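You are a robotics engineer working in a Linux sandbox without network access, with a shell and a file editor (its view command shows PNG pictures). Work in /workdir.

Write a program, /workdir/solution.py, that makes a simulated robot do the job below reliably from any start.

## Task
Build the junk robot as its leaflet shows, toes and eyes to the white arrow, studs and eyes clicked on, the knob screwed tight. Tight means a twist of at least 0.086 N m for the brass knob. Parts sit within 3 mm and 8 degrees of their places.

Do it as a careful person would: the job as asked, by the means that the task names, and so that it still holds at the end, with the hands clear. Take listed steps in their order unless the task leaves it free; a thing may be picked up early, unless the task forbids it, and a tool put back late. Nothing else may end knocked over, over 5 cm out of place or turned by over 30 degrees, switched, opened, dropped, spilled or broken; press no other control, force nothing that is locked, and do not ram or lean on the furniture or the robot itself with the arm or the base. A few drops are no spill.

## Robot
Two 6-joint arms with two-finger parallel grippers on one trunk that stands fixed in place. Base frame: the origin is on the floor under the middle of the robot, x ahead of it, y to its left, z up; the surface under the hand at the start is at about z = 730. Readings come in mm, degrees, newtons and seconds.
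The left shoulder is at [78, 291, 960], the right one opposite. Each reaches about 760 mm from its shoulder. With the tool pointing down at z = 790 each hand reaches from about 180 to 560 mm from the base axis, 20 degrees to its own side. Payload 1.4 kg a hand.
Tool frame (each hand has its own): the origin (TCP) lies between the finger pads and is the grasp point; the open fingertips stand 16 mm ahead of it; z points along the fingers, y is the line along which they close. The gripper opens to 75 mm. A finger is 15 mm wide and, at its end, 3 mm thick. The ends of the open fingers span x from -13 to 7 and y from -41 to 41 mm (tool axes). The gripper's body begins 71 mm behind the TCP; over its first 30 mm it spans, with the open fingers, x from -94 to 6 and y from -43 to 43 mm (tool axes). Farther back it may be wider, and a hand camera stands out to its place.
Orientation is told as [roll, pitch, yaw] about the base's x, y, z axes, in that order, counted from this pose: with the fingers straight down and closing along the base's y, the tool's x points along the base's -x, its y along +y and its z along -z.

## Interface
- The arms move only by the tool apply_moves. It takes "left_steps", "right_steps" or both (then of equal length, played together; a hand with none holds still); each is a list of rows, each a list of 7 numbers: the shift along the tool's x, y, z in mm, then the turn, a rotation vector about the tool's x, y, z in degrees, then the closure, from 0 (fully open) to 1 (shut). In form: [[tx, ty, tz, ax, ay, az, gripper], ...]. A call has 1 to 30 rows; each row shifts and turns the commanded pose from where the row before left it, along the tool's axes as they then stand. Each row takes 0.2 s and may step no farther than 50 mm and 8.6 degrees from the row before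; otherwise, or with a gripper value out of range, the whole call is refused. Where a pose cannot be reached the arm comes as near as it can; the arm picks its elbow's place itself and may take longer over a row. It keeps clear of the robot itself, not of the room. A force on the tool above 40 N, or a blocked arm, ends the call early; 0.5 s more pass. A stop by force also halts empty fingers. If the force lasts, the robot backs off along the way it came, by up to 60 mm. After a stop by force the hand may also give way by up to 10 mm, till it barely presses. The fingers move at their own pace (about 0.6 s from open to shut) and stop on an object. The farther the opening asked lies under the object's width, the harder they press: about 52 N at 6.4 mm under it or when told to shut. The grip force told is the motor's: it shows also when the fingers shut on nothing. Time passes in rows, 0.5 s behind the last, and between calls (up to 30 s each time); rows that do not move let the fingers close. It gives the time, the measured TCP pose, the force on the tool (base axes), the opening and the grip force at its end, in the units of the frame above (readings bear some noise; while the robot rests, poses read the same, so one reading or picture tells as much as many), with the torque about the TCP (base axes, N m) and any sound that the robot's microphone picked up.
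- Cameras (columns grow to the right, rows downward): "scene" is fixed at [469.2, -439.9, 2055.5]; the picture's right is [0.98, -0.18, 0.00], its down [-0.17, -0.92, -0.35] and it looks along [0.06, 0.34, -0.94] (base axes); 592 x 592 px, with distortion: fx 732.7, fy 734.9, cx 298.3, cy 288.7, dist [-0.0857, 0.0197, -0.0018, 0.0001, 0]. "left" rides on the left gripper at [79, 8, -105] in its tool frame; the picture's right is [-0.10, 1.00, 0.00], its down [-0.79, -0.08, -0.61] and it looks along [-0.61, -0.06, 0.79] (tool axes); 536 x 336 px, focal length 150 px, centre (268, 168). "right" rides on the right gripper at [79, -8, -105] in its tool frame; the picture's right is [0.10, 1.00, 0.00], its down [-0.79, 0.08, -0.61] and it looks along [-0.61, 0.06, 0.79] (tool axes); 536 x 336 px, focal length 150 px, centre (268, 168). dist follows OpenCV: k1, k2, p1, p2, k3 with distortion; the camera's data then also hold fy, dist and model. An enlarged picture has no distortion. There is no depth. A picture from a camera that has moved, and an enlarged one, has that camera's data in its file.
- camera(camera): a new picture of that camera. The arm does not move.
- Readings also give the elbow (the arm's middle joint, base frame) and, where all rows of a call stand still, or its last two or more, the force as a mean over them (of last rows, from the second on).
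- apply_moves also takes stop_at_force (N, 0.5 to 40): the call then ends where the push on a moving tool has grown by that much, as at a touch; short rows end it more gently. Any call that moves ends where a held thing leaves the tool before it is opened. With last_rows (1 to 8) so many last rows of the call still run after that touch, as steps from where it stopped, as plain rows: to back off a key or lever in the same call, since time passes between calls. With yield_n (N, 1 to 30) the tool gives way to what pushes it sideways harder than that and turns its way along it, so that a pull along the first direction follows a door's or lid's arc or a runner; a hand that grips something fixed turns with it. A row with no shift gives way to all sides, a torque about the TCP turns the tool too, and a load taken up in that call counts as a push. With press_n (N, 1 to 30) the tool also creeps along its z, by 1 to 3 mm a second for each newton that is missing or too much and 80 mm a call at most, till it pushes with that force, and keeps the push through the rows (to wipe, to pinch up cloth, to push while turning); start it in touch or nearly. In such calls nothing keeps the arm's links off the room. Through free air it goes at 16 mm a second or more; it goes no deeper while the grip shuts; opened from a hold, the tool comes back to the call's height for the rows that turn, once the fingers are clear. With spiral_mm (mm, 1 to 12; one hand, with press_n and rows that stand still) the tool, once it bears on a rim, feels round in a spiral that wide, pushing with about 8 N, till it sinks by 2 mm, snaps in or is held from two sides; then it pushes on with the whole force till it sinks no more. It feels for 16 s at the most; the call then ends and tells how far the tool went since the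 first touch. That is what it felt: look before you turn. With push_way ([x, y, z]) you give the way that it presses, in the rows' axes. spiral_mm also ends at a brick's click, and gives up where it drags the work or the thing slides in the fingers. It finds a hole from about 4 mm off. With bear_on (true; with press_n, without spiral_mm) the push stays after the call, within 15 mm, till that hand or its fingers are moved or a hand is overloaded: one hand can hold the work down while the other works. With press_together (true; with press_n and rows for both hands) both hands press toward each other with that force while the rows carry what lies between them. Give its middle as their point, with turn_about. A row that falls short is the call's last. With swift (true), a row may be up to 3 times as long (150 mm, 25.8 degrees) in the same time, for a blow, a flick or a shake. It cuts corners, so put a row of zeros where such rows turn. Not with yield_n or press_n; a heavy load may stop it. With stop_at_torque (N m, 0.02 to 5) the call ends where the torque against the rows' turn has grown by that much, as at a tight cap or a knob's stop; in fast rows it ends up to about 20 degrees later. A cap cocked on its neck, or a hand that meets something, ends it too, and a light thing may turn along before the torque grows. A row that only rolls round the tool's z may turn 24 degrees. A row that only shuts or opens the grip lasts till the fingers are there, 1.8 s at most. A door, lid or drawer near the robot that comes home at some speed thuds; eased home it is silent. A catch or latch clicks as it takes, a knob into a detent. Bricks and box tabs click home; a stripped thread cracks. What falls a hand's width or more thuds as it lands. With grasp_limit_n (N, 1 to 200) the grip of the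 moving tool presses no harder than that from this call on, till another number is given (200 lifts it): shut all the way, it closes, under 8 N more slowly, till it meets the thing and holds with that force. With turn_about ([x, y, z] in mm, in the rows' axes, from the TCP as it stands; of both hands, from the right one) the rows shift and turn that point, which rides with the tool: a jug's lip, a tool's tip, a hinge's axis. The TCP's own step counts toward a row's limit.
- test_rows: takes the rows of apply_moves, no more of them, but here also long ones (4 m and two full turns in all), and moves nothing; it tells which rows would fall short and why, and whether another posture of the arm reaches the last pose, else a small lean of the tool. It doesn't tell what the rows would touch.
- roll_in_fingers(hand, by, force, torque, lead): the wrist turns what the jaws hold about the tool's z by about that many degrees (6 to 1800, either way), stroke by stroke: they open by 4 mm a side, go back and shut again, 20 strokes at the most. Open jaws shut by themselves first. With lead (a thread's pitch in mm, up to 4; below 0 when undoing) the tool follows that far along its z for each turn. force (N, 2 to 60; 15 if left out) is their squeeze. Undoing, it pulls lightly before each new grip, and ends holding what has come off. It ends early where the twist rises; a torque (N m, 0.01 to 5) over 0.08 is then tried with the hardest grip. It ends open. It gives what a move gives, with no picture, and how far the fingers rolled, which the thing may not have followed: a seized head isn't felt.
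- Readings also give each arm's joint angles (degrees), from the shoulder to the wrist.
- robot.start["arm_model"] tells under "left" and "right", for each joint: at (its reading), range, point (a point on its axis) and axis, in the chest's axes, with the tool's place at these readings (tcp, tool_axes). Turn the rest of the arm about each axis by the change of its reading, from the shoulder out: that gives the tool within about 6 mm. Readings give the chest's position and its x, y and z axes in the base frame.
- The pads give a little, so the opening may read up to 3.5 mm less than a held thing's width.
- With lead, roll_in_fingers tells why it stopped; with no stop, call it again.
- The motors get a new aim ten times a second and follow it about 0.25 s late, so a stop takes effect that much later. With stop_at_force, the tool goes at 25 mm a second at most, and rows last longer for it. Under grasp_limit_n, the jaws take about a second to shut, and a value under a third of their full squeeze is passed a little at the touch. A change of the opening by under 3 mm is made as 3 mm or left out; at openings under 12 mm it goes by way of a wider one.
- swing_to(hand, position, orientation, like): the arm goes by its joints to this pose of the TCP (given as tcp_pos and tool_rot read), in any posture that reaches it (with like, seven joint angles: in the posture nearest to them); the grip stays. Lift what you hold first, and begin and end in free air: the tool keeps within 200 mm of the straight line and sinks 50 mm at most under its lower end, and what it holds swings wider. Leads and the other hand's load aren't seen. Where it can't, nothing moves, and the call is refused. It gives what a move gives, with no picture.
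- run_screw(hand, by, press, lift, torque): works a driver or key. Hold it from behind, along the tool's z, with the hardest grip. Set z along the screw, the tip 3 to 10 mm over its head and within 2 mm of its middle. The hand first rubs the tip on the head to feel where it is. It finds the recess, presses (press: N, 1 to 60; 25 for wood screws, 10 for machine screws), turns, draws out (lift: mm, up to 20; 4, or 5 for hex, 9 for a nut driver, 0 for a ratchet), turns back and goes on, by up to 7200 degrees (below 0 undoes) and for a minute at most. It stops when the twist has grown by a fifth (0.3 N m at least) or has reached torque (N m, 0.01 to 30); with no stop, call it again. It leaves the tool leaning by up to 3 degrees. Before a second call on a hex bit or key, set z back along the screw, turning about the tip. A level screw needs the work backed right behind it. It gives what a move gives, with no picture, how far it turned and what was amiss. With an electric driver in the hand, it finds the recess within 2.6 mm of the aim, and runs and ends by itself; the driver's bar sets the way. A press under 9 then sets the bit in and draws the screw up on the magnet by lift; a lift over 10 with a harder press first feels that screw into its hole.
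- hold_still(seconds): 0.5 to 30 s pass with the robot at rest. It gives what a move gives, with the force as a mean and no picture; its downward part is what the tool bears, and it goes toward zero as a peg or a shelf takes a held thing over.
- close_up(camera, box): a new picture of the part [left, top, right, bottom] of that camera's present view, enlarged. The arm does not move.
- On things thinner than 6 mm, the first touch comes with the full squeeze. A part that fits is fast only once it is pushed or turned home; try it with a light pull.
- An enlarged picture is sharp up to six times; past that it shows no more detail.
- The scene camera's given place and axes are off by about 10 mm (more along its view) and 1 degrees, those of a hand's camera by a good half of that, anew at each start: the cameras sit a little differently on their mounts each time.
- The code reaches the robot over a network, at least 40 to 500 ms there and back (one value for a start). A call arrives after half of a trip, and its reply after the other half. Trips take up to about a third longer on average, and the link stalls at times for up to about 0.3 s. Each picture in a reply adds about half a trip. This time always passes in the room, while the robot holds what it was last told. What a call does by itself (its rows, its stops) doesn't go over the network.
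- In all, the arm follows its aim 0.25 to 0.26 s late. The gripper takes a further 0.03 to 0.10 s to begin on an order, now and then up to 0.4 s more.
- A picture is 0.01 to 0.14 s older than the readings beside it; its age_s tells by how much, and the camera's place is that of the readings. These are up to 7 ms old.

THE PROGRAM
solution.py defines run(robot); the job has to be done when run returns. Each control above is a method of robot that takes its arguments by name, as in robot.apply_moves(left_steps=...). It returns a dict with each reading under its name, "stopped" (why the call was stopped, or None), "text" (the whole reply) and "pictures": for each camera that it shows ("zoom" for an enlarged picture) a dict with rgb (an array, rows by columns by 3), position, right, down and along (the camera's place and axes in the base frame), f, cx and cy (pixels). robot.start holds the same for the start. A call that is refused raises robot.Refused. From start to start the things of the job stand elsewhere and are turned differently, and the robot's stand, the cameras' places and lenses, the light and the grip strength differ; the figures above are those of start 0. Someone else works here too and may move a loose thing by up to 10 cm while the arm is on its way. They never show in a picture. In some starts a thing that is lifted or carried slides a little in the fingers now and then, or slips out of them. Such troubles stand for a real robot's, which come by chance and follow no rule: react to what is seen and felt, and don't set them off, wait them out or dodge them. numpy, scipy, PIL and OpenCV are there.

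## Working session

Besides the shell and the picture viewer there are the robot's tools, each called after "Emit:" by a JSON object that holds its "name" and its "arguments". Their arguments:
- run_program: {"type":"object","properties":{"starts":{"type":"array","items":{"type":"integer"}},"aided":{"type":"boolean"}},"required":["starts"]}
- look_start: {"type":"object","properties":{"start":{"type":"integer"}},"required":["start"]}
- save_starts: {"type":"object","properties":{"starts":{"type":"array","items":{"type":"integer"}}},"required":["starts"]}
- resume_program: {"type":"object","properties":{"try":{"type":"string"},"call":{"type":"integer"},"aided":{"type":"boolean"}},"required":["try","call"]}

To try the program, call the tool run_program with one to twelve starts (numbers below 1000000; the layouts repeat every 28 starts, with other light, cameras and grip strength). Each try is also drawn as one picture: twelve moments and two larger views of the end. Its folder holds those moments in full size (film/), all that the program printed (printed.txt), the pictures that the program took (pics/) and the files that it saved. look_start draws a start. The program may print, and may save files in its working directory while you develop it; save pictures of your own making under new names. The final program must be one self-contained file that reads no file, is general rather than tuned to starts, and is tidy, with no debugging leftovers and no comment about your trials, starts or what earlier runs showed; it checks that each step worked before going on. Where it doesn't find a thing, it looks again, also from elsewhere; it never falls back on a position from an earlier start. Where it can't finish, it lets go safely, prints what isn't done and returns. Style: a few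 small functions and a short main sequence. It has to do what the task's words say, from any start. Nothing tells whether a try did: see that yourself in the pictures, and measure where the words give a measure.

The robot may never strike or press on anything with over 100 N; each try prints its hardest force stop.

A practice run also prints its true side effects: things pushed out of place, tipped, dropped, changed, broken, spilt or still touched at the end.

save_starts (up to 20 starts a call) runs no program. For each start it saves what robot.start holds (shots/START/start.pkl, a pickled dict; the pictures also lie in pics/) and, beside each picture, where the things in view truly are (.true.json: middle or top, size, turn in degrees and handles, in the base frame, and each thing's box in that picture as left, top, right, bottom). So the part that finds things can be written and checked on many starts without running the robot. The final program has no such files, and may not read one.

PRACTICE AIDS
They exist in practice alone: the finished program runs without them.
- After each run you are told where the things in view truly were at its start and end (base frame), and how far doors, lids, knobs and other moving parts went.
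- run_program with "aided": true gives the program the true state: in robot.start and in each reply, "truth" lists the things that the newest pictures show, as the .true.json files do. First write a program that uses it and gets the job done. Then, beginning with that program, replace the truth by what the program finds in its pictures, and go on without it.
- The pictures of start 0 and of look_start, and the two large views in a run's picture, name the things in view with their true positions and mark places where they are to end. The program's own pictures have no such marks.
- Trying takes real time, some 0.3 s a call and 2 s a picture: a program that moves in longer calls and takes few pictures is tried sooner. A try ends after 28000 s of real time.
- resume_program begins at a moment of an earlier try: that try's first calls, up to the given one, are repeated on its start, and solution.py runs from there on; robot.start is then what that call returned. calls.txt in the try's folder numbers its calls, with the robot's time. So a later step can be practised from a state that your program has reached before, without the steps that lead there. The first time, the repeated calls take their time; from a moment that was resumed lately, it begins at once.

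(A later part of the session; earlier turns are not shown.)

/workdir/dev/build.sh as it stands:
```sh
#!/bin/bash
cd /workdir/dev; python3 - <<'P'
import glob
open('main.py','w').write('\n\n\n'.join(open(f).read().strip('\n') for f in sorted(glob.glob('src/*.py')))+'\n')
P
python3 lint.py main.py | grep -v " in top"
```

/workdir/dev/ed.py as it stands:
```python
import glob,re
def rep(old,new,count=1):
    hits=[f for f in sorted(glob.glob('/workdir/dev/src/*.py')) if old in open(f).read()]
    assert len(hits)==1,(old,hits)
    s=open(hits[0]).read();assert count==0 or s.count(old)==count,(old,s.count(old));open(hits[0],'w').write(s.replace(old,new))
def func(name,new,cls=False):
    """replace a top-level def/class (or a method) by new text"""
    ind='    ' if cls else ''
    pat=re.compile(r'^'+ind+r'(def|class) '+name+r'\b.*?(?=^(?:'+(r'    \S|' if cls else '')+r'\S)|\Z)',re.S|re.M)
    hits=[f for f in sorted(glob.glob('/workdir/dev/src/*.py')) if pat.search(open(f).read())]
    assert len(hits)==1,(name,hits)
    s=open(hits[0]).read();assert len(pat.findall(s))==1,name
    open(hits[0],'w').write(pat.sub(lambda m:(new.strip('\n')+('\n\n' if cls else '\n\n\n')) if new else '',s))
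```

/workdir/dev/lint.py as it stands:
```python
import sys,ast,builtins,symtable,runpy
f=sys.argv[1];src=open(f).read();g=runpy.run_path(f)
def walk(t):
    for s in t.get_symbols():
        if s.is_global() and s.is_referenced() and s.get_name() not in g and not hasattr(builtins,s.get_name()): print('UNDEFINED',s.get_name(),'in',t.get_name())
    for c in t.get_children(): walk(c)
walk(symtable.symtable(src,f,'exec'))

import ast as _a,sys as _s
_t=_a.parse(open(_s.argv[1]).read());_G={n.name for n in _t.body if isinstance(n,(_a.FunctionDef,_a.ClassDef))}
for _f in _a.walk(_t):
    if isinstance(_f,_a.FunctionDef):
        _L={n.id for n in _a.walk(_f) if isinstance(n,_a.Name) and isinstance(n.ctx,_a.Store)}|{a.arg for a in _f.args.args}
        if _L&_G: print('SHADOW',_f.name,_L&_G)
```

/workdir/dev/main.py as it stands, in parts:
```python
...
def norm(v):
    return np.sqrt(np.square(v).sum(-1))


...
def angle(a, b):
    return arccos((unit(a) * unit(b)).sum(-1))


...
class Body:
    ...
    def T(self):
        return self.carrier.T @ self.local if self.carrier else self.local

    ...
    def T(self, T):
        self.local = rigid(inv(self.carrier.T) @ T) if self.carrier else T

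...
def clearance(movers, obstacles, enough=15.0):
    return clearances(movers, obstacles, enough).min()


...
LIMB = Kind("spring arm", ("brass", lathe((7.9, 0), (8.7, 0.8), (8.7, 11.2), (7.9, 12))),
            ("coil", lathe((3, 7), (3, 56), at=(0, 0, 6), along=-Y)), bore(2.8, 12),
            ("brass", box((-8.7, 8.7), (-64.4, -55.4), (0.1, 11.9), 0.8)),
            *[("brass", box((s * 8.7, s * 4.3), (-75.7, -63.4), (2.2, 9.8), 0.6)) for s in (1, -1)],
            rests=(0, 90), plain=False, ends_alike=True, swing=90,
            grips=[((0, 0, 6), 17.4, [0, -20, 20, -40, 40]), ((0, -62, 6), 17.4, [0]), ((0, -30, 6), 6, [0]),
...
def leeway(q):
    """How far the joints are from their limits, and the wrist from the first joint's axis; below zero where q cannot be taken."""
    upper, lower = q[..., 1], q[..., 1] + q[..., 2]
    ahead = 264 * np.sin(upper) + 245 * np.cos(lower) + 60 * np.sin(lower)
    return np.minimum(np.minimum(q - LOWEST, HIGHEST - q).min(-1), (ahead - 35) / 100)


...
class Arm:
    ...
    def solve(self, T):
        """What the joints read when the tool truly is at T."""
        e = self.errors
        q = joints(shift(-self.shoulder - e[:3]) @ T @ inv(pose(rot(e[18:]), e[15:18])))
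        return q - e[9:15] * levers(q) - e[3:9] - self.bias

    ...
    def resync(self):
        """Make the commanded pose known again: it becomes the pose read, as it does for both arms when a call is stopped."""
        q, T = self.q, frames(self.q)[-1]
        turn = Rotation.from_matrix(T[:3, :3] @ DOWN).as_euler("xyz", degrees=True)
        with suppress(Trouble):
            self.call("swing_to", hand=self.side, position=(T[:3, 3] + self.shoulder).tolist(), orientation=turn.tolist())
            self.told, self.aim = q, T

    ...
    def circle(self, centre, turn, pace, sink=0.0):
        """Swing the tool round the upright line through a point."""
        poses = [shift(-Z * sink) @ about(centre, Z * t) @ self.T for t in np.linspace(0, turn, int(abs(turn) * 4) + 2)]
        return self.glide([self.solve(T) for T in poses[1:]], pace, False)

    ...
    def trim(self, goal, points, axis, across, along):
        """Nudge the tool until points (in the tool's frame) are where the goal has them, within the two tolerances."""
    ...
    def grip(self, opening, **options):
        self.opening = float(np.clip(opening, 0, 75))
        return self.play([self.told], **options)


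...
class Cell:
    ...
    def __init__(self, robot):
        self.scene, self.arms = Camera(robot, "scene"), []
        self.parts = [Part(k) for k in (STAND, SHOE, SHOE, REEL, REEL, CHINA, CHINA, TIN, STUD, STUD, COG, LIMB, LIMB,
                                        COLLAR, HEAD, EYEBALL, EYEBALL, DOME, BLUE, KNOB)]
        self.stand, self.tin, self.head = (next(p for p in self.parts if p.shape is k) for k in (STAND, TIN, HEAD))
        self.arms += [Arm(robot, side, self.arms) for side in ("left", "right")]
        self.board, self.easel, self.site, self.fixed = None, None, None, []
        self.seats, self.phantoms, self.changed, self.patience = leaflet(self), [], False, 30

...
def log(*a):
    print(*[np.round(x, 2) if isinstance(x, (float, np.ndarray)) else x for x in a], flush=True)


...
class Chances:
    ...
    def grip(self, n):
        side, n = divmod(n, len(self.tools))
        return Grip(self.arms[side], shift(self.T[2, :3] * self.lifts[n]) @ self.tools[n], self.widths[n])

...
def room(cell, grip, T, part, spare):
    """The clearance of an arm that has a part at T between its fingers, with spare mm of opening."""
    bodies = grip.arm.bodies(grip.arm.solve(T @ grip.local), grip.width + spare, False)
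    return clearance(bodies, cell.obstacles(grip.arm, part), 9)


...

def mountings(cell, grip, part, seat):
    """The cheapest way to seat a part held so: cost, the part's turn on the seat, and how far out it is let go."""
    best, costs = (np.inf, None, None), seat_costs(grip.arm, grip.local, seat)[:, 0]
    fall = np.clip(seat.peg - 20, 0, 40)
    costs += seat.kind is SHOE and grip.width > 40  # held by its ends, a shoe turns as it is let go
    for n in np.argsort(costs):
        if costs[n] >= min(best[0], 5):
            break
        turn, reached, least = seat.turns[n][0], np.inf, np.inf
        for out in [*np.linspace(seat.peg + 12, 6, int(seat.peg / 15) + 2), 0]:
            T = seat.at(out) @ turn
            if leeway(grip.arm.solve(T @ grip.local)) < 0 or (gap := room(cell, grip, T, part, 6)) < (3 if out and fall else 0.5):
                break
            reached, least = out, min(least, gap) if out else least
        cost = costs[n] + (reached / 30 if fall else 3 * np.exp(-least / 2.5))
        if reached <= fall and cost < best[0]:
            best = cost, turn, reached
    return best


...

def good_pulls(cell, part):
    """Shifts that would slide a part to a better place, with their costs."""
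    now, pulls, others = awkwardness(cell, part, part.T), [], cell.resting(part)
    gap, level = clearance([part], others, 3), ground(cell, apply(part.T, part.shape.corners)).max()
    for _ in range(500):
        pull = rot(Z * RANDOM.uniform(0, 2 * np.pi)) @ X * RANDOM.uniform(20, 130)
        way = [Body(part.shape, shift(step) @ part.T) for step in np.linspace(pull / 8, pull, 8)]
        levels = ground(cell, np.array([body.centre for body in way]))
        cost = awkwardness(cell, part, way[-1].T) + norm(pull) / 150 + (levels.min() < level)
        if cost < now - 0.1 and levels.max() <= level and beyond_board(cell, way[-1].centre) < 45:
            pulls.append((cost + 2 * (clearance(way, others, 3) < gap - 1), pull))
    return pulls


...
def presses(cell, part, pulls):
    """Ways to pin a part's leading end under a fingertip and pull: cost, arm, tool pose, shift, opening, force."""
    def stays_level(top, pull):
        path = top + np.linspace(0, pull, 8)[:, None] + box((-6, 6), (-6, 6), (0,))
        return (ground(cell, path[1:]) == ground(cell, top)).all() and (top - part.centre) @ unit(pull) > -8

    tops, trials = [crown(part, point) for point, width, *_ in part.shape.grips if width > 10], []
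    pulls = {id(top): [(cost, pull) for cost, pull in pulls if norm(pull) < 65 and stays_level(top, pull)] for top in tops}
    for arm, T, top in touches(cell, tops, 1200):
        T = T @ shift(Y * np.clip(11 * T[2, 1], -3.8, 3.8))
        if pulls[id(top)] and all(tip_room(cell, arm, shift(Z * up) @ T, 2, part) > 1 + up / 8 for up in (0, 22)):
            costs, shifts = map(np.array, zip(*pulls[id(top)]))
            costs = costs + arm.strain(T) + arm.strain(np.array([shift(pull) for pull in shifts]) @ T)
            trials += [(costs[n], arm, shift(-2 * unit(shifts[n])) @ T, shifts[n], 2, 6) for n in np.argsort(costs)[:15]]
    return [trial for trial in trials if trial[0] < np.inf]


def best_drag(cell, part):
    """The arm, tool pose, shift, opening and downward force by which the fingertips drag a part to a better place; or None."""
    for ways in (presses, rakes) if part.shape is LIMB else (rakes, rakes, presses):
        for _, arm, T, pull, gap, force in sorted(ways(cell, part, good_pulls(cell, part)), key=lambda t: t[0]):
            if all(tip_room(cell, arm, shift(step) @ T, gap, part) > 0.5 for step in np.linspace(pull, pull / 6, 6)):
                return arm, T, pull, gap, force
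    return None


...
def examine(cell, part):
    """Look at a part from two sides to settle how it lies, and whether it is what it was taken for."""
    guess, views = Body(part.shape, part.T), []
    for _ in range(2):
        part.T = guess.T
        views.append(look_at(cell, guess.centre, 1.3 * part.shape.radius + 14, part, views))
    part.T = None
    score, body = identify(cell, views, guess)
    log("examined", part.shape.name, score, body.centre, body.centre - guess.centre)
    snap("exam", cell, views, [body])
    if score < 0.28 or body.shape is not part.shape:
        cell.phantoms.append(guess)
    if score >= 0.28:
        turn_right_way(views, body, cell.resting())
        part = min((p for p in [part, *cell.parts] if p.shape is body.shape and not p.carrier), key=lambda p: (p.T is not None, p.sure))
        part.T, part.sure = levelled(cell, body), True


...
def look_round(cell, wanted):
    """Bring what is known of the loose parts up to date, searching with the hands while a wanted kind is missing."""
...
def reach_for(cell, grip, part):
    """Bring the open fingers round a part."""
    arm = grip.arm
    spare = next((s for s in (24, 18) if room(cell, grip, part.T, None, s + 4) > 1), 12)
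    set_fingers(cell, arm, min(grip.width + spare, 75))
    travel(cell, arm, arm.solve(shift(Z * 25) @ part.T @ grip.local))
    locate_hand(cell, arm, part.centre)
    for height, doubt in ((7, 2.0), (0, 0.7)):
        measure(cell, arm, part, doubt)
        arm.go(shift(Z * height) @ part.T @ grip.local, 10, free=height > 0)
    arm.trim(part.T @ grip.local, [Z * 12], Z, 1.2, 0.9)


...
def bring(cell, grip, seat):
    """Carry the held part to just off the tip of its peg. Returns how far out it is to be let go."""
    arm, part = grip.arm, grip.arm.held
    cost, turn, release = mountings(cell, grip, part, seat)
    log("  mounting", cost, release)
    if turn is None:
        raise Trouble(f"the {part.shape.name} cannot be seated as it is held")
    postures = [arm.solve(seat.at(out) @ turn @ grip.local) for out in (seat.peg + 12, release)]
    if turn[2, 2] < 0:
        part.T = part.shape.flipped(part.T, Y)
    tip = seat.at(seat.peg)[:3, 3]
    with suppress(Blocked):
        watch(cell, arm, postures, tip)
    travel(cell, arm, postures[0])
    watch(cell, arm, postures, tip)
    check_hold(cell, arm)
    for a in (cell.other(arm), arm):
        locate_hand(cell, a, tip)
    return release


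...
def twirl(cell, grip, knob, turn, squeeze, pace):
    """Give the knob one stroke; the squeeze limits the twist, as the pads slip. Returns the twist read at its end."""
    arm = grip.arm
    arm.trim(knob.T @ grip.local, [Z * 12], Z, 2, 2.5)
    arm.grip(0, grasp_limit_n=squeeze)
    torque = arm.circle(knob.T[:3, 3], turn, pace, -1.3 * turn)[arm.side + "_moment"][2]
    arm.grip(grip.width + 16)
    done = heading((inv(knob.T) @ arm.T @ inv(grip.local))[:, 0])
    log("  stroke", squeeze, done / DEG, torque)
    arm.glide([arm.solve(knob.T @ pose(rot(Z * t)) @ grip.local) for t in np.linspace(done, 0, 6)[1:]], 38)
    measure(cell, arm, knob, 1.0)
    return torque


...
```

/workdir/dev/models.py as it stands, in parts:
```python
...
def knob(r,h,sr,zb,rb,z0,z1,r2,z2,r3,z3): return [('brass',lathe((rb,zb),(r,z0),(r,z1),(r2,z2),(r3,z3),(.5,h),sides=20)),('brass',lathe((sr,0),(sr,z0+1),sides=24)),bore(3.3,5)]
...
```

```bash
cd /workdir/dev; cat > e_.py <<'E'
from ed import *
# 3 lenient fallback
rep('def mountings(cell, grip, part, seat):','def mountings(cell, grip, part, seat, slack=0.0):')
rep('''            if leeway(grip.arm.solve(T @ grip.local)) < 0 or (gap := room(cell, grip, T, part, 6)) < (3 if out and fall else 0.5):
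                break
''','''            needed = 3 if out and fall else 0.5 - slack * (out == 0)
            if leeway(grip.arm.solve(T @ grip.local)) < 0 or (gap := room(cell, grip, T, part, 6)) < needed:
                break
''')
rep('''    cost, turn, release = mountings(cell, grip, part, seat)
    log("  mounting", cost, release)
''','''    _, turn, release = mountings(cell, grip, part, seat)
    if turn is None:
        _, turn, release = mountings(cell, grip, part, seat, 2.5)
    log("  mounting", _, release)
''')
# 5 twirl
E
python3 e_.py; bash build.sh; grep -nE "====|!!|drag|plan|take|examined" ../runs/040_start190/log.txt | sed -n '30,100p'; grep -n -B3 -A3 '!!' ../runs/040_start192/log.txt | tail -40
```

```text
191:#493 take china bead left lean 7.5 [269.44 183.83 749.1 ]
213:#554 ==== seat 6 tea tin
214:#556 take spice tin left lean 37.5 [598.46 182.67 760.1 ]
226:#579 take eye left lean 45.0 [630.31  32.43 747.45]
238:#601 drag spring arm left [677.46 114.23 769.4 ] [-57.5   28.79   0.  ] 6 [-13.68  72.19 -34.24  -2.67  -1.85 -38.7 ]
243:#632 examined spring arm 0.64 [681.39  82.04 746.82] [-0.56 -0.54  0.9 ]
244:#632 drag spring arm left [678.91 114.22 768.91] [-59.14  22.35   0.  ] 6 [-12.95  71.27 -26.99 -12.47  -0.6  -50.1 ]
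249:#661 examined spring arm 0.69 [682.21  81.58 746.76] [0.07 0.08 0.31]
250:#661 drag spring arm left [681.78 112.62 769.18] [-49.07  23.6    0.  ] 6 [-17.42  71.22 -29.48  -9.9   -5.2   41.82]
255:#687 examined spring arm 0.67 [682.63  80.86 746.52] [-0.42 -0.19  0.72]
256:#687 drag spring arm left [681.52 110.28 768.99] [-57.85  26.05   0.  ] 6 [-19.08  71.68 -29.55 -10.58  -0.26  47.5 ]
261:#715 examined spring arm 0.68 [684.09  79.91 746.34] [-0.71 -0.05  0.62]
262:#715 drag spring arm left [683.65 110.35 769.27] [-56.2   31.27   0.  ] 6 [-17.76  72.4  -32.01  -8.08  -3.86  43.38]
267:#742 examined spring arm 0.69 [685.96  79.25 746.2 ] [-0.52  0.35  1.09]
268:#742 drag spring arm left [683.13 111.07 769.28] [-54.71  30.35   0.  ] 6 [-13.2   72.19 -29.09 -12.16  -0.86 -49.08]
273:#772 examined spring arm 0.63 [690.05  73.36 744.  ] [-0.14 -0.09  0.1 ]
274:#772 drag spring arm left [685.64 103.76 769.2 ] [-58.75  11.63   0.  ] 6 [-15.53  72.84 -30.43 -12.12   6.   -43.88]
279:#803 examined spring arm 0.66 [688.88  72.96 745.01] [-0.05  0.15 -0.34]
280:#803 drag spring arm left [690.59 103.55 769.94] [-61.7    5.46   0.  ] 6 [-14.02  74.69 -34.37 -10.     0.58 -45.33]
285:#829 examined spring arm 0.7 [691.13  75.35 745.02] [ 0.08  0.01 -0.71]
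286:#829   plan 0.39
287:#829 take tea tin left lean 22.5 [394.39 389.51 824.2 ]
310:#878 ==== seat 7 shoulder stud
313:#899 examined spring arm 0.67 [536.27 132.97 747.99] [ 0.27  0.03 -0.11]
315:#899   plan 0.97
316:#899 take shoulder stud left lean 37.5 [485.35 -94.54 748.05]
333:#945 ==== seat 8 shoulder stud
335:#947   plan 2.05
336:#947 take shoulder stud left lean -15.0 [367.98 478.31 736.05]
351:#982 ==== seat 9 red cog
359:#1000   plan 0.71
360:#1000 take red cog left lean 30.0 [291.3  108.93 748.1 ]
376:#1037 ==== seat 10 spring arm
378:#1039   plan 3.93
379:#1039 take spring arm left lean 30.0 [536.27 132.97 748.1 ]
388:#1064   plan 1.85
389:#1064 take spring arm right lean 52.5 [344.46 194.36 748.1 ]
396:#1077 !! Trying again: the spring arm cannot be seated as it is held
401:#1099   plan 2.12
402:#1099 take spring arm right lean 52.5 [325.7  246.93 748.1 ]
409:#1111 !! Trying again: the spring arm cannot be seated as it is held
414:#1132   plan 2.81
415:#1132 take spring arm right lean 52.5 [318.08 205.26 748.1 ]
422:#1146 !! Trying again: the spring arm cannot be seated as it is held
427:#1168   plan 2.33
428:#1168 take spring arm right lean 52.5 [322.45 148.34 748.1 ]
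451:#1228 ==== seat 11 spring arm
471:#1280   plan 9.0
472:#1280 take brass knob left lean 30.0 [500.49   2.74 753.05]
481:#1301   plan 9.0
482:#1301 !! Trying again: the spring arm is out of reach
484:#1313   plan 9.0
485:#1313 !! Trying again: the spring arm is out of reach
487:#1324   plan 9.0
488:#1324 !! Trying again: the spring arm is out of reach
490:#1335   plan 9.0
491:#1335 !! Trying again: the spring arm is out of reach
493:#1346   plan 9.0
494:#1346 !! Trying again: the spring arm is out of reach
496:#1357   plan 9.0
497:#1357 drag spring arm left [695.74  94.47 768.49] [-54.9   26.58   0.  ] 6 [-25.82  85.98 -52.47  -3.87  24.86  60.55]
503:#1393 examined spring arm 0.66 [650.1   93.15 748.49] [-0.03 -0.24  0.39]
504:#1393   plan 9.0
505:#1393 drag spring arm left [632.57  64.2  767.99] [-60.79   0.6    0.  ] 6 [-23.58  66.7  -24.49  -5.83   8.45   2.75]
510:#1424 examined spring arm 0.72 [602.02 105.53 748.97] [-0.45 -0.    0.68]
511:#1424   plan 4.04
512:#1424 take spring arm right lean 45.0 [602.02 105.53 748.1 ]
521:#1448   plan 1.24
522:#1448 take spring arm left lean 30.0 [491.02   8.15 748.1 ]
540:#1498 ==== seat 12 collar cog
542:#1500   plan 0.39
187:#452 !! Trying again: the china bead has been moved
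188-#464 found china bead 0.65 [271.25 171.86 749.1 ] 0.0 False
189-#470   tried 19 [('bead', 0.59, 0), ('bead', 0.59, 0), ('bead', 0.59, 0), ('bead', 0.59, 0), ('bead', 0.59, 179), ('bead', 0.58, 179)]
190-#470 examined china bead 0.59 [271.16 171.57 750.16] [-0.09 -0.29  1.06]
--
462-#1140   tried 29 [('eye', 0.53, 89), ('eye', 0.53, 89), ('eye', 0.53, 89), ('eye', 0.53, 89), ('eye', 0.52, 90), ('eye', 0.52, 90)]
463-#1140 examined eye 0.53 [510.03 212.1  750.52] [ 0.35  0.01 -0.98]
464-#1140   marks [ 21.71 -17.58]
465:#1140 !! Trying again: the eye does not show on its peg
466-#1155   plan 1.83
467-#1155 take eye right lean 52.5 [416.98 -74.3  747.45]
468-#1161   sees 0.55 0.3 [ 0.42  1.12  0.   -0.    0.    0.43]
--
704-#1665   sees 0.52 0.76 [ 0.03  0.   -0.2  -0.02  0.02 -0.  ]
705-#1665   out -0.06
706-#1665   trim 0 [ 0.26  0.52 -1.38]
707:#1669 !! Trying again: stopped in row 26 (left hand): the held thing left the tool; the commanded pose is now the measured one
708-#1690   seat 0.46 [-0.   -0.45  0.12] [ 0.45 -0.51  2.69]
709-#1697   sees 0.51 0.84 [ 0.1  -0.13 -0.11  0.03  0.02  0.  ]
710-#1699   sees 0.53 0.85 [ 0.04 -0.09  0.09  0.03 -0.01 -0.  ]
--
718-#1715   sees 0.5 0.79 [ 0.03 -0.03 -0.02 -0.    0.01  0.  ]
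719-#1715   out -0.16
720-#1715   trim 0 [ 0.61 -0.93 -0.16]
721:#1719 !! Trying again: stopped in row 27 (left hand): the held thing left the tool; the commanded pose is now the measured one
722-#1740   seat 0.42 [-0.21 -0.13  0.37] [-0.57  0.58  1.44]
723-#1747   sees 0.52 0.84 [ 0.08 -0.13  0.02  0.04  0.01  0.  ]
724-#1749   sees 0.53 0.84 [ 0.02 -0.07  0.    0.03 -0.02 -0.  ]
725-#1751   trim 1 [ 0.32  0.15 -0.4 ]
726-#1751   trim 0 [ 0.32  0.15 -0.4 ]
727:#1755 !! Trying again: stopped in row 30 (left hand): the held thing left the tool; the commanded pose is now the measured one
728-#1776   seat 0.42 [-0.1  -0.13  0.1 ] [0.24 0.19 2.82]
729-#1782   sees 0.5 0.84 [ 0.11 -0.14 -0.09  0.03  0.01  0.  ]
730-#1784   sees 0.53 0.85 [ 0.02 -0.05  0.02  0.03 -0.01 -0.  ]
731-#1786   trim 1 [ 0.7  -0.44  0.36]
732-#1786   trim 0 [ 0.7  -0.44  0.36]
733:#1790 !! Trying again: stopped in row 30 (left hand): the held thing left the tool; the commanded pose is now the measured one
734-#1810   seat 0.45 [-0.1  -0.32  0.12] [-0.78  0.93  0.47]
735-#1816   sees 0.53 0.84 [ 0.08 -0.13 -0.01  0.03 -0.    0.  ]
736-#1818   sees 0.5 0.8 [ 0.02 -0.07  0.01  0.02 -0.01 -0.  ]
```

```bash
cd /workdir/dev; cat > e_.py <<'E'
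from ed import *
rep('''    torque = arm.circle(knob.T[:3, 3], turn, pace, -1.3 * turn)[arm.side + "_moment"][2]
''','''    with suppress(Trouble):
        torque = arm.circle(knob.T[:3, 3], turn, pace, -1.3 * turn)[arm.side + "_moment"][2]
''')
rep('''    arm = grip.arm
    arm.trim(knob.T @ grip.local, [Z * 12], Z, 2, 2.5)''','''    arm, torque = grip.arm, 0
    arm.trim(knob.T @ grip.local, [Z * 12], Z, 2, 2.5)''')
rep('self.board, self.easel, self.site, self.fixed = None, None, None, []','self.board, self.easel, self.site, self.fixed, self.drags = None, None, None, [], []')
rep('''def good_pulls(cell, part):''','''def vain_pulls(cell, part):
    """The pulls that were tried on a part where it still lies."""
    return [pull for place, pull in cell.drags if norm(place - part.centre) < 20]


def good_pulls(cell, part):''')
rep('''            pulls.append((cost + 2 * (clearance(way, others, 3) < gap - 1), pull))''','''            cost += sum(0.7 * np.exp(-(angle(pull, vain) / 0.4) ** 2) for vain in vain_pulls(cell, part))
            pulls.append((cost + 2 * (clearance(way, others, 3) < gap - 1), pull))''')
rep('''    for ways in (presses, rakes) if part.shape is LIMB else (rakes, rakes, presses):''','''    press_first = (part.shape is LIMB) == (len(vain_pulls(cell, part)) % 4 < 3)
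    for ways in ((presses, rakes) if press_first else (rakes, rakes, presses)) * 2:''')
rep('shifts[n], 2, 6) for n','shifts[n], 2, 8) for n')
rep('''    part.T = None
    look_round(cell, [part.shape])
''','''    cell.drags.append((part.centre, pull))
    part.T = None
    look_round(cell, [part.shape])
''')
E
python3 e_.py; bash build.sh; cat lint.py; cat smoke.py; (python3 smoke.py 0 0 9 > /tmp/s1.txt 2>&1 &  python3 smoke.py 14 12 27 > /tmp/s2.txt 2>&1; wait); tail -5 /tmp/s1.txt /tmp/s2.txt
```

```text
import sys,ast,builtins,symtable,runpy
f=sys.argv[1];src=open(f).read();g=runpy.run_path(f)
def walk(t):
    for s in t.get_symbols():
        if s.is_global() and s.is_referenced() and s.get_name() not in g and not hasattr(builtins,s.get_name()): print('UNDEFINED',s.get_name(),'in',t.get_name())
    for c in t.get_children(): walk(c)
walk(symtable.symtable(src,f,'exec'))

import ast as _a,sys as _s
_t=_a.parse(open(_s.argv[1]).read());_G={n.name for n in _t.body if isinstance(n,(_a.FunctionDef,_a.ClassDef))}
for _f in _a.walk(_t):
    if isinstance(_f,_a.FunctionDef):
        _L={n.id for n in _a.walk(_f) if isinstance(n,_a.Name) and isinstance(n.ctx,_a.Store)}|{a.arg for a in _f.args.args}
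        if _L&_G: print('SHADOW',_f.name,_L&_G)
"""kinematic fake robot that shows the believed world: catches python errors"""
from t_plan import *
import lab
RGB={n:tuple(float(x) for x in np.clip(np.exp(np.array([c[0],0,c[1]])-(c[0]+c[1])/3+np.clip((c[3]+c[4])/2,-1.5,1))*140-12,0,255)) for n,c in COLOURS.items()}
class Sim:
    Refused=KeyError
    def __init__(s,k):
        s.cell=world(k);s.start=Fake(k).start;s.q={a.side:a.q for a in s.cell.arms};s.c=dict(s.q);s.gap=dict(left=75,right=75);s.last={}
    def reply(s,**k):
        r=dict(heard="snap"*int(min(s.gap.values())<3 or any(46<g<47 for g in s.gap.values())),stopped=None,text='',clock=0,**k)
        for a in s.cell.arms:
            T=frames(s.q[a.side])[-1];r.update({a.side+'_tcp_pos':T[:3,3]+a.shoulder,a.side+'_tool_rot':Rotation.from_matrix(T[:3,:3]@DOWN).as_euler('xyz',degrees=True),a.side+'_finger_gap':s.gap[a.side],a.side+'_contact_force':[0,0,0],a.side+'_moment':[0,0,.2],a.side+'_grasp_force':0})
        return r
    def swing_to(s,hand,**k): s.c[hand]=s.q[hand];return s.reply()
    def hold_still(s,**k): return s.reply()
    def apply_moves(s,**k):
        for a in s.cell.arms:
            for r in k.get(a.side+'_steps',[]):
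                r=np.array(r);assert norm(r[:3])<50 and norm(r[3:6])<8.6 and 0<=r[6]<=1,r
                c=s.c[a.side]=joints(frames(s.c[a.side])[-1]@pose(rot(r[3:6]*DEG),r[:3]));s.q[a.side]=np.clip(s.q[a.side],c-FRICTION,c+FRICTION);g=75*(1-r[6])
                if g<s.gap[a.side] and not a.held:
                    P=np.vstack([apply(inv(a.tool(s.q[a.side]))@p.T,p.shape.skin[:,:3]) for p in s.cell.resting()]);P=P[(abs(P[:,1])<s.gap[a.side]/2)&(P[:,2]<16)&(P[:,2]>-20)&(abs(P[:,0])<7)]
                    g=max(g,np.ptp(P[:,1]) if len(P) else 0)
                if not a.held or g>s.gap[a.side]: s.gap[a.side]=g
        return s.reply()|({'stopped':'torque'} if k.get('stop_at_torque',0)>.11 else {})
    def close_up(s,camera,box):
        cam={'scene':s.cell.scene,'left':s.cell.arms[0].camera,'right':s.cell.arms[1].camera}[camera];z=cam.size[0]/(box[2]-box[0]);d=cam.data
        p=dict(rgb=np.full((*cam.size[::-1],3),(80,110,90),np.uint8),f=d['f']*z,cx=(d['cx']-box[0])*z,cy=(d['cy']-box[1])*z);v=View(p,cam)
        s.last.update({q:q.T for q in s.cell.parts if q.T is not None})
        paint(v,[s.cell.board],p['rgb'],RGB);paint(v,[b for b in s.cell.screens() if b is not s.cell.board]+[Body(q.shape,shift([-30,-20,0])@s.last[q]) for q in s.cell.parts if q.T is None],p['rgb'],RGB|{'any':(170,110,70)})
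        return s.reply(pictures={'zoom':p})
_fit=main.fit
def fit(views,bodies,free,*a,**k):
    L=[b.local for b in free];r=_fit(views,bodies,free,*a,**k)
    if sys._getframe(1).f_code.co_name in('proposals','examine'): return r
    for b,l in zip(free,L): b.local=l
    return np.maximum(r,.9)
main.fit=fit;main.pupil_shown=main.heel_shown=lambda *a:0
_cm=main.colour_match
main.colour_match=lambda *a:_cm(*a) if sys._getframe(1).f_code.co_name in('credit','examine') else max(_cm(*a),.5)
def fake(k):
    s=Sim(k);os.makedirs('/workdir/tmp/smoke',exist_ok=True);os.chdir('/workdir/tmp/smoke');bot=begin(s);main.snap=lambda*a:0;lab._rec=lambda x:0;main.log=lab._log
    for o in [s.cell.scene,*s.cell.arms,*[a.camera for a in s.cell.arms]]: o.robot=bot
    for a in s.cell.arms: park(s.cell,a)
    return s.cell
if __name__=='__main__':
    cell=fake(int(sys.argv[1]));seats=cell.seats;a,b=map(int,sys.argv[2:4])
    for s in seats[:a]: s.part=p=cell.loose(s.kind)[0];p.T=s.at();p.attach(s.host)
    cell.site=cell.stand.T[:3,3];cell.parts[5].sure=False;look_round(cell,[SHOE])
    _s=main.screw
    def screw(c,s): s.part.T=s.at(1);_s(c,s)
    main.screw=screw
    for s in agenda(seats)[a:b]: mount(cell,s)
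    import resource;print(resource.getrusage(0).ru_maxrss//1024)
    print('smoke ok')tail: option used in invalid context -- 5
```

```bash
cd /workdir/dev; cat src/1_geo.py src/8_find.py
```

```text
"""Build the junk robot. Lengths are in mm, angles in radians, poses are 4 x 4 matrices."""
from contextlib import suppress
from copy import copy
from functools import cache

import cv2
import numpy as np
from scipy.linalg import block_diag
from scipy.spatial import ConvexHull
from scipy.spatial.transform import Rotation

DEG = np.pi / 180
X, Y, Z = EYE = np.eye(3)
DOWN = np.diag([-1.0, 1.0, -1.0])
RANDOM = np.random.default_rng(0)


class Trouble(Exception):
    """A step did not work out."""


class Blocked(Trouble):
    """An arm cannot go where it should."""


# ---------------------------------------------------------------- geometry

def norm(v):
    return np.sqrt(np.square(v).sum(-1))


def unit(v):
    return v / (norm(v)[..., None] + 1e-12)


def rot(v):
    return cv2.Rodrigues(np.asarray(v, float))[0]


def rotvec(R):
    return Rotation.from_matrix(R).as_rotvec()


def pose(R=EYE, p=(0, 0, 0)):
    T = np.eye(4)
    T[:3, :3], T[:3, 3] = R, p
    return T


def shift(p):
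    return pose(EYE, p)


def inv(T):
    return pose(T[:3, :3].T, -T[:3, 3] @ T[:3, :3])


def rigid(T):
    """T without the rounding errors that products heap up."""
    R = T[:3, :3]
    return pose(1.5 * R - 0.5 * R @ R.T @ R, T[:3, 3])


def apply(T, points):
    return np.asarray(points) @ T[:3, :3].T + T[:3, 3]


def about(centre, turn):
    """The motion that turns by a rotation vector about a point."""
    R = rot(turn)
    return pose(R, centre - R @ centre)


def twisted(T, x):
    """T shifted by x[:3] and turned about its own origin by x[3:]."""
    return pose(rot(x[3:]) @ T[:3, :3], T[:3, 3] + x[:3])


def twist(A, B):
    """The x for which twisted(A, x) is B."""
    return np.r_[B[:3, 3] - A[:3, 3], rotvec(B[:3, :3] @ A[:3, :3].T)]


def arccos(c):
    return np.arccos(np.minimum(np.maximum(c, -1), 1))


def angle(a, b):
    return arccos((unit(a) * unit(b)).sum(-1))


def heading(v):
    return np.arctan2(v[1], v[0])


def wrap(a):
    return (a + np.pi) % (2 * np.pi) - np.pi
# ---------------------------------------------------------------- finding things

def ground(cell, points):
    """Height of the table, the board or the stand's foot under each point."""
    on_stand = cell.stand.T is not None and norm((points - cell.stand.T[:3, 3])[..., :2]) < 56
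    return cell.board.T[2, 3] - 12 * (beyond_board(cell, points) > 0) + 16 * on_stand


def beyond_board(cell, points):
    """How far points are outside the board's outline."""
    return (abs(apply(inv(cell.board.T), points)[..., :2]) - BOARD.pieces[0].half[:2]).max(-1)


def ray(view, pixels):
    u = (pixels - view.middle) / view.f
    return np.concatenate([u, np.ones_like(u[..., :1])], -1) @ view.camera.T[:3, :3].T


def settle(cell, body, eye):
    """Slide a body along the line of sight until it lies on what is under it."""
    sight = (body.centre - eye) / (body.centre - eye)[2]
    for _ in range(3):
        points = apply(body.T, np.vstack([body.shape.cloud, body.shape.corners]))
        body.T = shift(sight * (ground(cell, points) - points[:, 2]).max()) @ body.T


def paint(view, bodies, canvas, values=None, corner=0, scale=1):
    """Draw the bodies' pieces on a canvas from far to near."""
    pieces = [(apply(b.T, p.corners), p.colour) for b in bodies for p in b.shape.pieces]
    depths = [apply(inv(view.camera.T), corners)[:, 2].min() for corners, _ in pieces]
    for n in np.argsort(depths)[::-1]:
        if depths[n] > 5:
            hull = cv2.convexHull(np.rint((view.pixels(pieces[n][0]) - corner) * scale * 8).astype(np.int32))
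            cv2.fillConvexPoly(canvas, hull, values[pieces[n][1]] if values else 1, shift=3)
    return canvas


def ways_to_lie(cell, kind, place):
    """Orientations that a part may have at a place: resting on a face, or leaning over the board's edge."""
    out = abs(apply(inv(cell.board.T), place)[:2]) - BOARD.pieces[0].half[:2]
    outward = cell.board.T[:3, out.argmax()] * np.sign(apply(inv(cell.board.T), place)[out.argmax()])
    leans = [a for a in (11, 28, 45, 60) if abs(out.max()) < kind.radius * (1 + (kind is LIMB)) and a * kind.radius < 1150]
    for lean, rest in [(0, r) for r in kind.rests] + [(a, r) for a in leans for r in kind.rests if abs(r[2, 2]) > 0.99 or a < 15]:
        count = 1 if kind.plain and abs(rest[2, 2]) > 0.99 else int(np.clip(kind.radius * 1.3, 18, 60))
        yield lean, [rot(np.cross(Z, outward) * lean * DEG) @ rot(Z * 2 * np.pi * n / count) @ rest for n in range(count)]


def best_guesses(cell, view, maps, kind, frame):
    """For each way to lie, the pose in which a kind of part covers the colours in a frame of the picture best."""
    eye, sight = view.camera.T[:3, 3], ray(view, frame[:2] + frame[2:] / 2)
    place = eye + sight * (cell.board.T[2, 3] + min(kind.centre[2], 30) - eye[2]) / sight[2]
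    density = view.f / apply(inv(view.camera.T), place)[2]
    scale = min(1, (10 + 0.45 * kind.radius) / kind.radius / density)
    half = int(1.2 * kind.radius * density * scale) + 4
    reach = half + int(0.4 * half + (frame[2:].max() / 3 + 35 * density * (kind.radius > 40)) * scale)
    corner = view.pixels(place) - reach / scale
    names = sorted({p.colour for p in kind.pieces} - set(VAGUE))
    crops = [cv2.warpAffine(maps[n], np.c_[2 * np.eye(2), -corner] * scale, (2 * reach, 2 * reach)) for n in names]
    values, guesses = {n: k + 1 for k, n in enumerate(names + VAGUE)}, []
    for lean, turns in ways_to_lie(cell, kind, place):
        trials = []
        for R in turns:
            body = Body(kind, pose(R, place - R @ kind.centre))
            stamp = paint(view, [body], np.zeros((2 * half, 2 * half), np.uint8), values,
                          view.pixels(place) - half / scale, scale)
            masks = [np.float32(stamp == values[n]) for n in names]
            masks = [m / np.sqrt(m.sum() + 9) / sum(np.sqrt(k.sum()) for k in masks) for m in masks]
            rim = np.float32((cv2.dilate(stamp, np.ones((5, 5))) > 0) & (stamp == 0))
            masks[names.index(kind.pieces[0].colour)] -= 0.8 * rim / rim.sum()
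            match = sum(cv2.matchTemplate(c, np.float32(m), cv2.TM_CCORR) for c, m in zip(crops, masks))
            _, score, _, at = cv2.minMaxLoc(match)
            body.T = shift(eye + ray(view, corner + np.add(at, half) / scale) * view.f / density - place) @ body.T
            trials.append((score, lean, body))
        trials.sort(key=lambda t: -t[0])
        opposite = [t for t in trials if np.trace(t[2].T[:3, :3].T @ trials[0][2].T[:3, :3]) < 0]
        guesses += trials[:1] + opposite[:1]
    top = max(g[0] for g in guesses)
    return sorted([g for g in guesses if g[0] > max(0.3, top - 0.15)], key=lambda g: g[1] / 500 - g[0])[:16]


def colour_maps(cell, view, kinds, screens):
    """For each colour of these kinds, where the picture (at half size) shows it, apart from known things."""
    sight = ray(view, np.dstack(np.meshgrid(*[np.arange(0, n, 8) for n in view.size])))
    eye = view.camera.T[:3, 3]
    below = apply(inv(cell.board.T), eye + sight * (cell.board.T[2, 3] - eye[2]) / np.minimum(sight[..., 2:], -0.01))
    grounds = [cell.board] + [cell.stand] * bool(cell.tin.carrier)
    whites = [cell.easel, Body(STAND.marks, cell.stand.T)] if cell.seats[0].part and TIN not in kinds else []
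    known = paint(view, [b for b in screens if b not in grounds] + whites, np.zeros(view.size[::-1], np.uint8))
    free = cv2.dilate(known, np.ones((3, 3)))[::2, ::2] == 0
    table = (abs(below[..., :2]) < [420, 350 if whites or TIN in kinds else 230]).all(-1)
    free &= table.repeat(4, 0).repeat(4, 1)[:free.shape[0], :free.shape[1]]
    tint = tints(view.smooth[::2, ::2] * view.camera.gain)
    return {name: np.float32(likeness(tint, COLOURS[name]) * free) for name in {p.colour for k in kinds for p in k.pieces}}


def credit(views, body, screens, edge_score):
    """How believable a fitted pose is; most parts lie as they are meant to."""
    up = abs(body.T[2, 2]) if body.shape.ends_alike else body.T[2, 2]
    return edge_score * np.sqrt(colour_match(views, body, screens)) - 0.03 * (up < 0.999) - 0.03 * (up < 0.75)


def marks_shown(views, body, screens):
    """How clearly the pictures show a body's marks where its pose has them, set off from the face that bears them."""
    marks, evidence = Body(body.shape.marks, body.T), 0
    for view in views:
        colours, piece = surface(view, marks, [body] + screens)
        red, blue, light = tint = np.array(tints(colours))
        face = np.median(view.colours(view.pixels(apply(body.T, [[[x, -18, 15] for x in range(-20, 21, 4)]]))), 1)
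        if body.shape is STAND:
            evidence += 2 * (light + 0.1).clip(-0.4, 0.4).sum()
        elif body.shape is TIN:  # its peg mirrors the teal
            evidence += (likeness((-0.35 * blue, blue, light + 0.2), COLOURS["brass"]) - 0.35).sum()
        else:
            evidence += (likeness(tint, marks.shape.colours[piece].T) * (norm((tint - tints(face)).T) > 0.2) - 0.35).sum()
    return evidence


def pupil_shown(views, body, screens):
    """How clearly the pictures show an eye's pupil, which is wider than its hole, on the side where its pose has it."""
    evidence = 0
    for view in views:
        facing = unit(view.camera.T[:3, 3] - body.centre) @ body.T[:3, 2]
        rings = apply(body.T, [lathe((radius, 10.4 * (facing > 0)), sides=12) for radius in (3.9, 6.8)])
        inner, outer = tints(view.colours(view.pixels(rings)))[2]
        evidence += 5 * facing * (outer - inner - 0.4).clip(-0.4, 0.4) @ visible(view.camera.T[:3, 3], rings[0], screens)
    return evidence


def heel_shown(views, body, screens):
    """How clearly the pictures show the step of a shoe's heel on its top, or none on its sole. From behind it hardly shows."""
    evidence = 0
    for view in views:
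        eye = view.camera.T[:3, 3]
        _, behind, facing = unit(eye - body.T[:3, 3]) @ body.T[:3, :3]
        lines = apply(body.T, [[rot(Z * a * DEG) @ [0, -r, 11.8 * (facing > 0)] for r in np.arange(7, 17, 0.3)] for a in range(-20, 21, 5)])
        if abs(facing) > 0.3 and visible(eye, lines[::4, ::11].reshape(-1, 3), screens).all():
            light = tints(view.colours(view.pixels(lines)))[2]
            step = np.median(abs(2 * light[:, 4:-4] - light[:, :-8] - light[:, 8:]).max(1))
            evidence += np.sign(facing) * np.clip(50 * step - 10, -10 * (behind < 0), 10)
    return evidence


def turn_right_way(views, body, screens):
    """Give a body half a turn if its marks clearly show on another side. Returns whether they do."""
    kind, screens = body.shape, [b for b in screens if b is not body]
    tests = {TIN: (marks_shown, Z), HEAD: (marks_shown, Z, X, Y), EYEBALL: (pupil_shown, X), SHOE: (heel_shown, Y)}
    if kind not in tests:
        return False
    shown, *axes = tests[kind]
    poses = [body.T] + [kind.flipped(body.T, axis) for axis in axes]
    scores = [shown(views, Body(kind, T), screens) + 5 * (T is poses[0]) for T in poses]
    log("  marks", np.array(scores))
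    body.T = poses[np.argmax(scores)]
    return np.argmax(scores) > 0


def try_all_turns(view, body, screens):
    """Settle on its rods and its arrow how the stand is turned."""
    def attempt(turn):
        body.T = body.T @ pose(rot(Z * turn * DEG))
        return fit([view], [body], {body: flat(1.5, 6)}, screens, (14, 5, 3))[0] + marks_shown([view], body, screens) / 200

    keep_best([body], attempt, range(0, 360, 12))


def proposals(cell, view, kinds, screens):
    """Scored poses for parts of these kinds in one picture."""
    maps, found = colour_maps(cell, view, kinds, screens), []
    for kind in kinds:
        mask = sum(maps[piece.colour] for piece in kind.pieces[:1 + (kind is REEL)]) > 0.5
        mask = cv2.morphologyEx(np.uint8(mask), cv2.MORPH_OPEN, np.ones((2, 2)))
        for blob in cv2.connectedComponentsWithStats(cv2.dilate(mask, np.ones((2, 2))))[2][1:] * [2, 2, 2, 2, 4]:
            depth = (cell.board.T[2, 3] - view.camera.T[2, 3]) / ray(view, blob[:2] + blob[2:4] / 2)[2]
            if not 0.6 * kind.pieces[0].radius < np.sqrt(blob[4]) * depth / view.f < 3 * kind.radius:
                continue
            for n, (_, lean, body) in enumerate(best_guesses(cell, view, maps, kind, blob[:4])):
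                if n > 5 and max(score for score, _ in found[-n:]) > 0.45:
                    break
                tilt = 0.12 if lean or 0.1 < abs(body.T[2, 2]) < 0.99 else 1e-4
                for reaches in ((int(3 * view.f / depth) + 4, 4), (3, 3)):
                    settle(cell, body, view.camera.T[:3, 3])
                    score = fit([view], [body], {body: [1.5, 1.5, 0.01, tilt, tilt, 0.1]}, screens, reaches)[0]
                found.append((credit([view], body, screens, score), body))
    return found


def overlap(a, b):
    return any(p.distance(apply(inv(b.T) @ a.T, [q.centre for q in a.shape.pieces])).min() < 1
               for p in b.shape.pieces) or clearance([a], [b]) < -3


def recognise(cell, view):
    """Give a pose to each part that has none and that shows in a picture."""
    for large in (True, False):
        kinds = [k for k in dict.fromkeys(p.shape for p in cell.parts if p.T is None) if (k.radius > 30) == large]
        for score, body in sorted(proposals(cell, view, kinds, cell.screens()) if kinds else [], key=lambda f: -f[0]):
            lost = [p for p in cell.parts if p.T is None and p.shape is body.shape]
            taken = cell.resting() + [p for p in cell.phantoms if p.shape is body.shape]
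            if lost and score > 0.3 and not any(overlap(body, p) for p in taken):
                if body.shape is STAND:
                    try_all_turns(view, body, cell.screens())
                turn_right_way([view], body, cell.screens())
                as_laid_out = body.T[2, 2] > 0.9999 and not on_edge(cell, body) and not cell.arms[0].sightings
                lost[0].T, lost[0].sure = body.T, score > 0.5 and as_laid_out
                log("found", body.shape.name, score, body.centre, np.arccos(body.T[2, 2].clip(-1, 1)) / DEG, lost[0].sure)


def on_edge(cell, body):
    return np.ptp(ground(cell, apply(body.T, body.shape.corners))) > 0


def notice_changes(cell, view):
    """Forget the poses of those loose parts that a picture does not show where they were."""
    notice_turning(cell, view)
    for part in cell.loose():
        size = part.shape.radius * view.f / norm(part.centre - view.camera.T[:3, 3])
        if size < 8 or not view.inside(view.pixels(part.centre), size):
            continue
        body, screens = Body(part.shape, part.T), [b for b in cell.screens() if b is not part]
        if (len(surface(view, body, screens)[1]) > 0.5 * len(surface(view, body, [])[1]) + 5
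                and colour_match([view], body, screens) < 0.2
                and fit([view], [body], {body: spread(1, 1)}, screens, (5, 3))[0] < 0.3):
            log("gone", part.shape.name, part.centre)
            part.T, cell.changed = None, True


def notice_turning(cell, view):
    """Correct the poses of the stand and of the head on it where a picture clearly shows them otherwise."""
    def attempt(turn):
        if turn is None:
            return 1.2 * fit([view], bodies, {part: flat(0.5 * bool(play) + 0.01, 0.3)}, cell.screens(), (4, 3)).sum() + 0.15
        part.T = part.T @ pose(rot(Z * turn * DEG))
        return fit([view], bodies, {part: flat(play + 0.01, 10)}, cell.screens(), (25, 8, 4, 3)).sum() - abs(turn) / 500

    for part, play, turns in ((cell.stand, 3, [None, 0]), (cell.head, 0, [None, 0, -25, 25, -50, 50])):
        bodies, start = [p for p in cell.built() if p.rides(part)], part.T
        if bodies and cell.tin.rides(cell.stand):
            keep_best([part], attempt, turns, 0.75 * len(bodies))
            log("turned", part.shape.name, twist(start, part.T) / spread(1, 1)) if norm(twist(start, part.T) / spread(1, 1)) > 2 else 0


def survey(cell):
    """One sharp picture of the board and its surroundings, joined from enlarged ones."""
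    camera = cell.scene
    spots = camera.pixels(apply(cell.board.T, [[x, y, z] for x in range(-380, 400, 20) for y in range(-220, 240, 20)
                                               for z in (0, 100 * (abs(x) < 260 and abs(y) < 170))]))
    spots = spots[((spots > 0) & (spots < camera.size)).all(1)]
    side = max(camera.data["f"] * 250 / norm(cell.board.centre - camera.T[:3, 3]), camera.size[0] / 6.2)
    tiles = [camera.zoom(spots.min(0) + (n + 0.5) * side, side * 0.53) for n in np.unique((spots - spots.min(0)) // side, axis=0)]
    f = min(t.f for t in tiles)
    middle = np.max([t.middle * f / t.f for t in tiles], 0)
    size = (middle + np.max([(t.size - t.middle) * f / t.f for t in tiles], 0)).astype(int)
    rgb = np.zeros((*size[::-1], 3), np.uint8)
    for t in tiles:
        warp = np.c_[np.eye(2) * f / t.f, middle - t.middle * f / t.f]
        cv2.warpAffine(t.rgb, warp, size, rgb, cv2.INTER_LINEAR, cv2.BORDER_TRANSPARENT)
    return View({"rgb": rgb, "f": f, "cx": middle[0] + 0.5, "cy": middle[1] + 0.5}, camera)


def greenness(colours):
    red, blue, _ = tints(colours)
    return -(red + blue) / 2


def find_board(cell):
    """The board's pose, roughly: where, within the arms' reach, a grey rectangle of its size lies on the green table."""
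    view, step = View(cell.scene.data, cell.scene), 6
    places = np.dstack(np.meshgrid(np.arange(50, 900, step), np.arange(-450, 550, step), BOARD_LEVEL))
    colours = view.colours(cell.scene.pixels(places))
    green, lit = greenness(colours), (tints(colours)[2] > -0.7) & view.inside(cell.scene.pixels(places))
    grey = np.float32(np.sign(np.percentile(green[lit], 90) - 0.065 - green) * lit)
    reach, trials = np.min([norm((places - arm.shoulder)[..., :2]) for arm in cell.arms], 0) < 620, []
    for turn in np.arange(-90, 90, 2) * DEG:
        offsets = np.dstack(np.meshgrid(*[np.arange(-60, 61) * step] * 2)) @ rot(Z * turn)[:2, :2]
        outside = (abs(offsets) - BOARD.pieces[0].half[:2]).max(2)
        _, score, _, at = cv2.minMaxLoc(cv2.filter2D(grey, -1, -np.sign(outside) * (abs(outside) < 40)) * reach)
        trials.append((score, pose(rot(Z * turn), places[at[1], at[0]])))
    T = max(trials, key=lambda t: t[0])[1]
    log("board", [round(s) for s, P in sorted(trials, key=lambda t: -t[0]) if P is T or norm(P[:3, 3] - T[:3, 3]) > 40][:2])
    T = T if T[:3, 1] @ T[:3, 3] > 0 else T @ pose(rot(Z * np.pi))
    cell.board, cell.easel = Body(BOARD, T), Body(EASEL, T @ shift([30, 185, -12]))
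    cell.fixed += [cell.board, cell.easel, Body(TABLE, T), Body(WALL, T)]


def find_easel(cell, view):
    """Where the leaflet stands: along its foot the table's green ends."""
    def step(T):
        green = greenness(view.colours(view.pixels(apply(T, strips))))
        return np.minimum(green[:2].mean(0) - green[2:].mean(0), 0.1).sum()

    strips = np.dstack(np.meshgrid(np.arange(-210, 211, 10), [-7, -3, 3, 7], 0))
    cell.easel.T = max((cell.board.T @ pose(rot(Z * turn * DEG), (x, y, -12)) for turn in range(-16, 17)
                        for x in range(-100, 160, 15) for y in range(195, 300, 3)), key=step)


def balance(cell, view):
    """Set a camera's gain so that the board looks middle grey."""
    view.camera.gain *= 128 / np.median(surface(view, cell.board, cell.screens())[0], 0)


def align_scene(cell):
    """Correct the scene camera's pose on the board's edges, then find the parts."""
    whole, free = cell.scene.view(cell.board.centre, 360), {cell.scene: [7, 7, 15, .012, .012, .015]}
    keep_best([cell.scene], lambda _: fit([whole], [cell.board], free, cell.screens(), (40, 12, 4, 3))[0], range(4))
    view = survey(cell)
    log("board", fit([view], [cell.board], {cell.scene: [5, 5, 8, .004, .004, .002]}, cell.screens(), (6, 4, 3)))
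    balance(cell, view)
    find_easel(cell, whole)
    recognise(cell, view)
```

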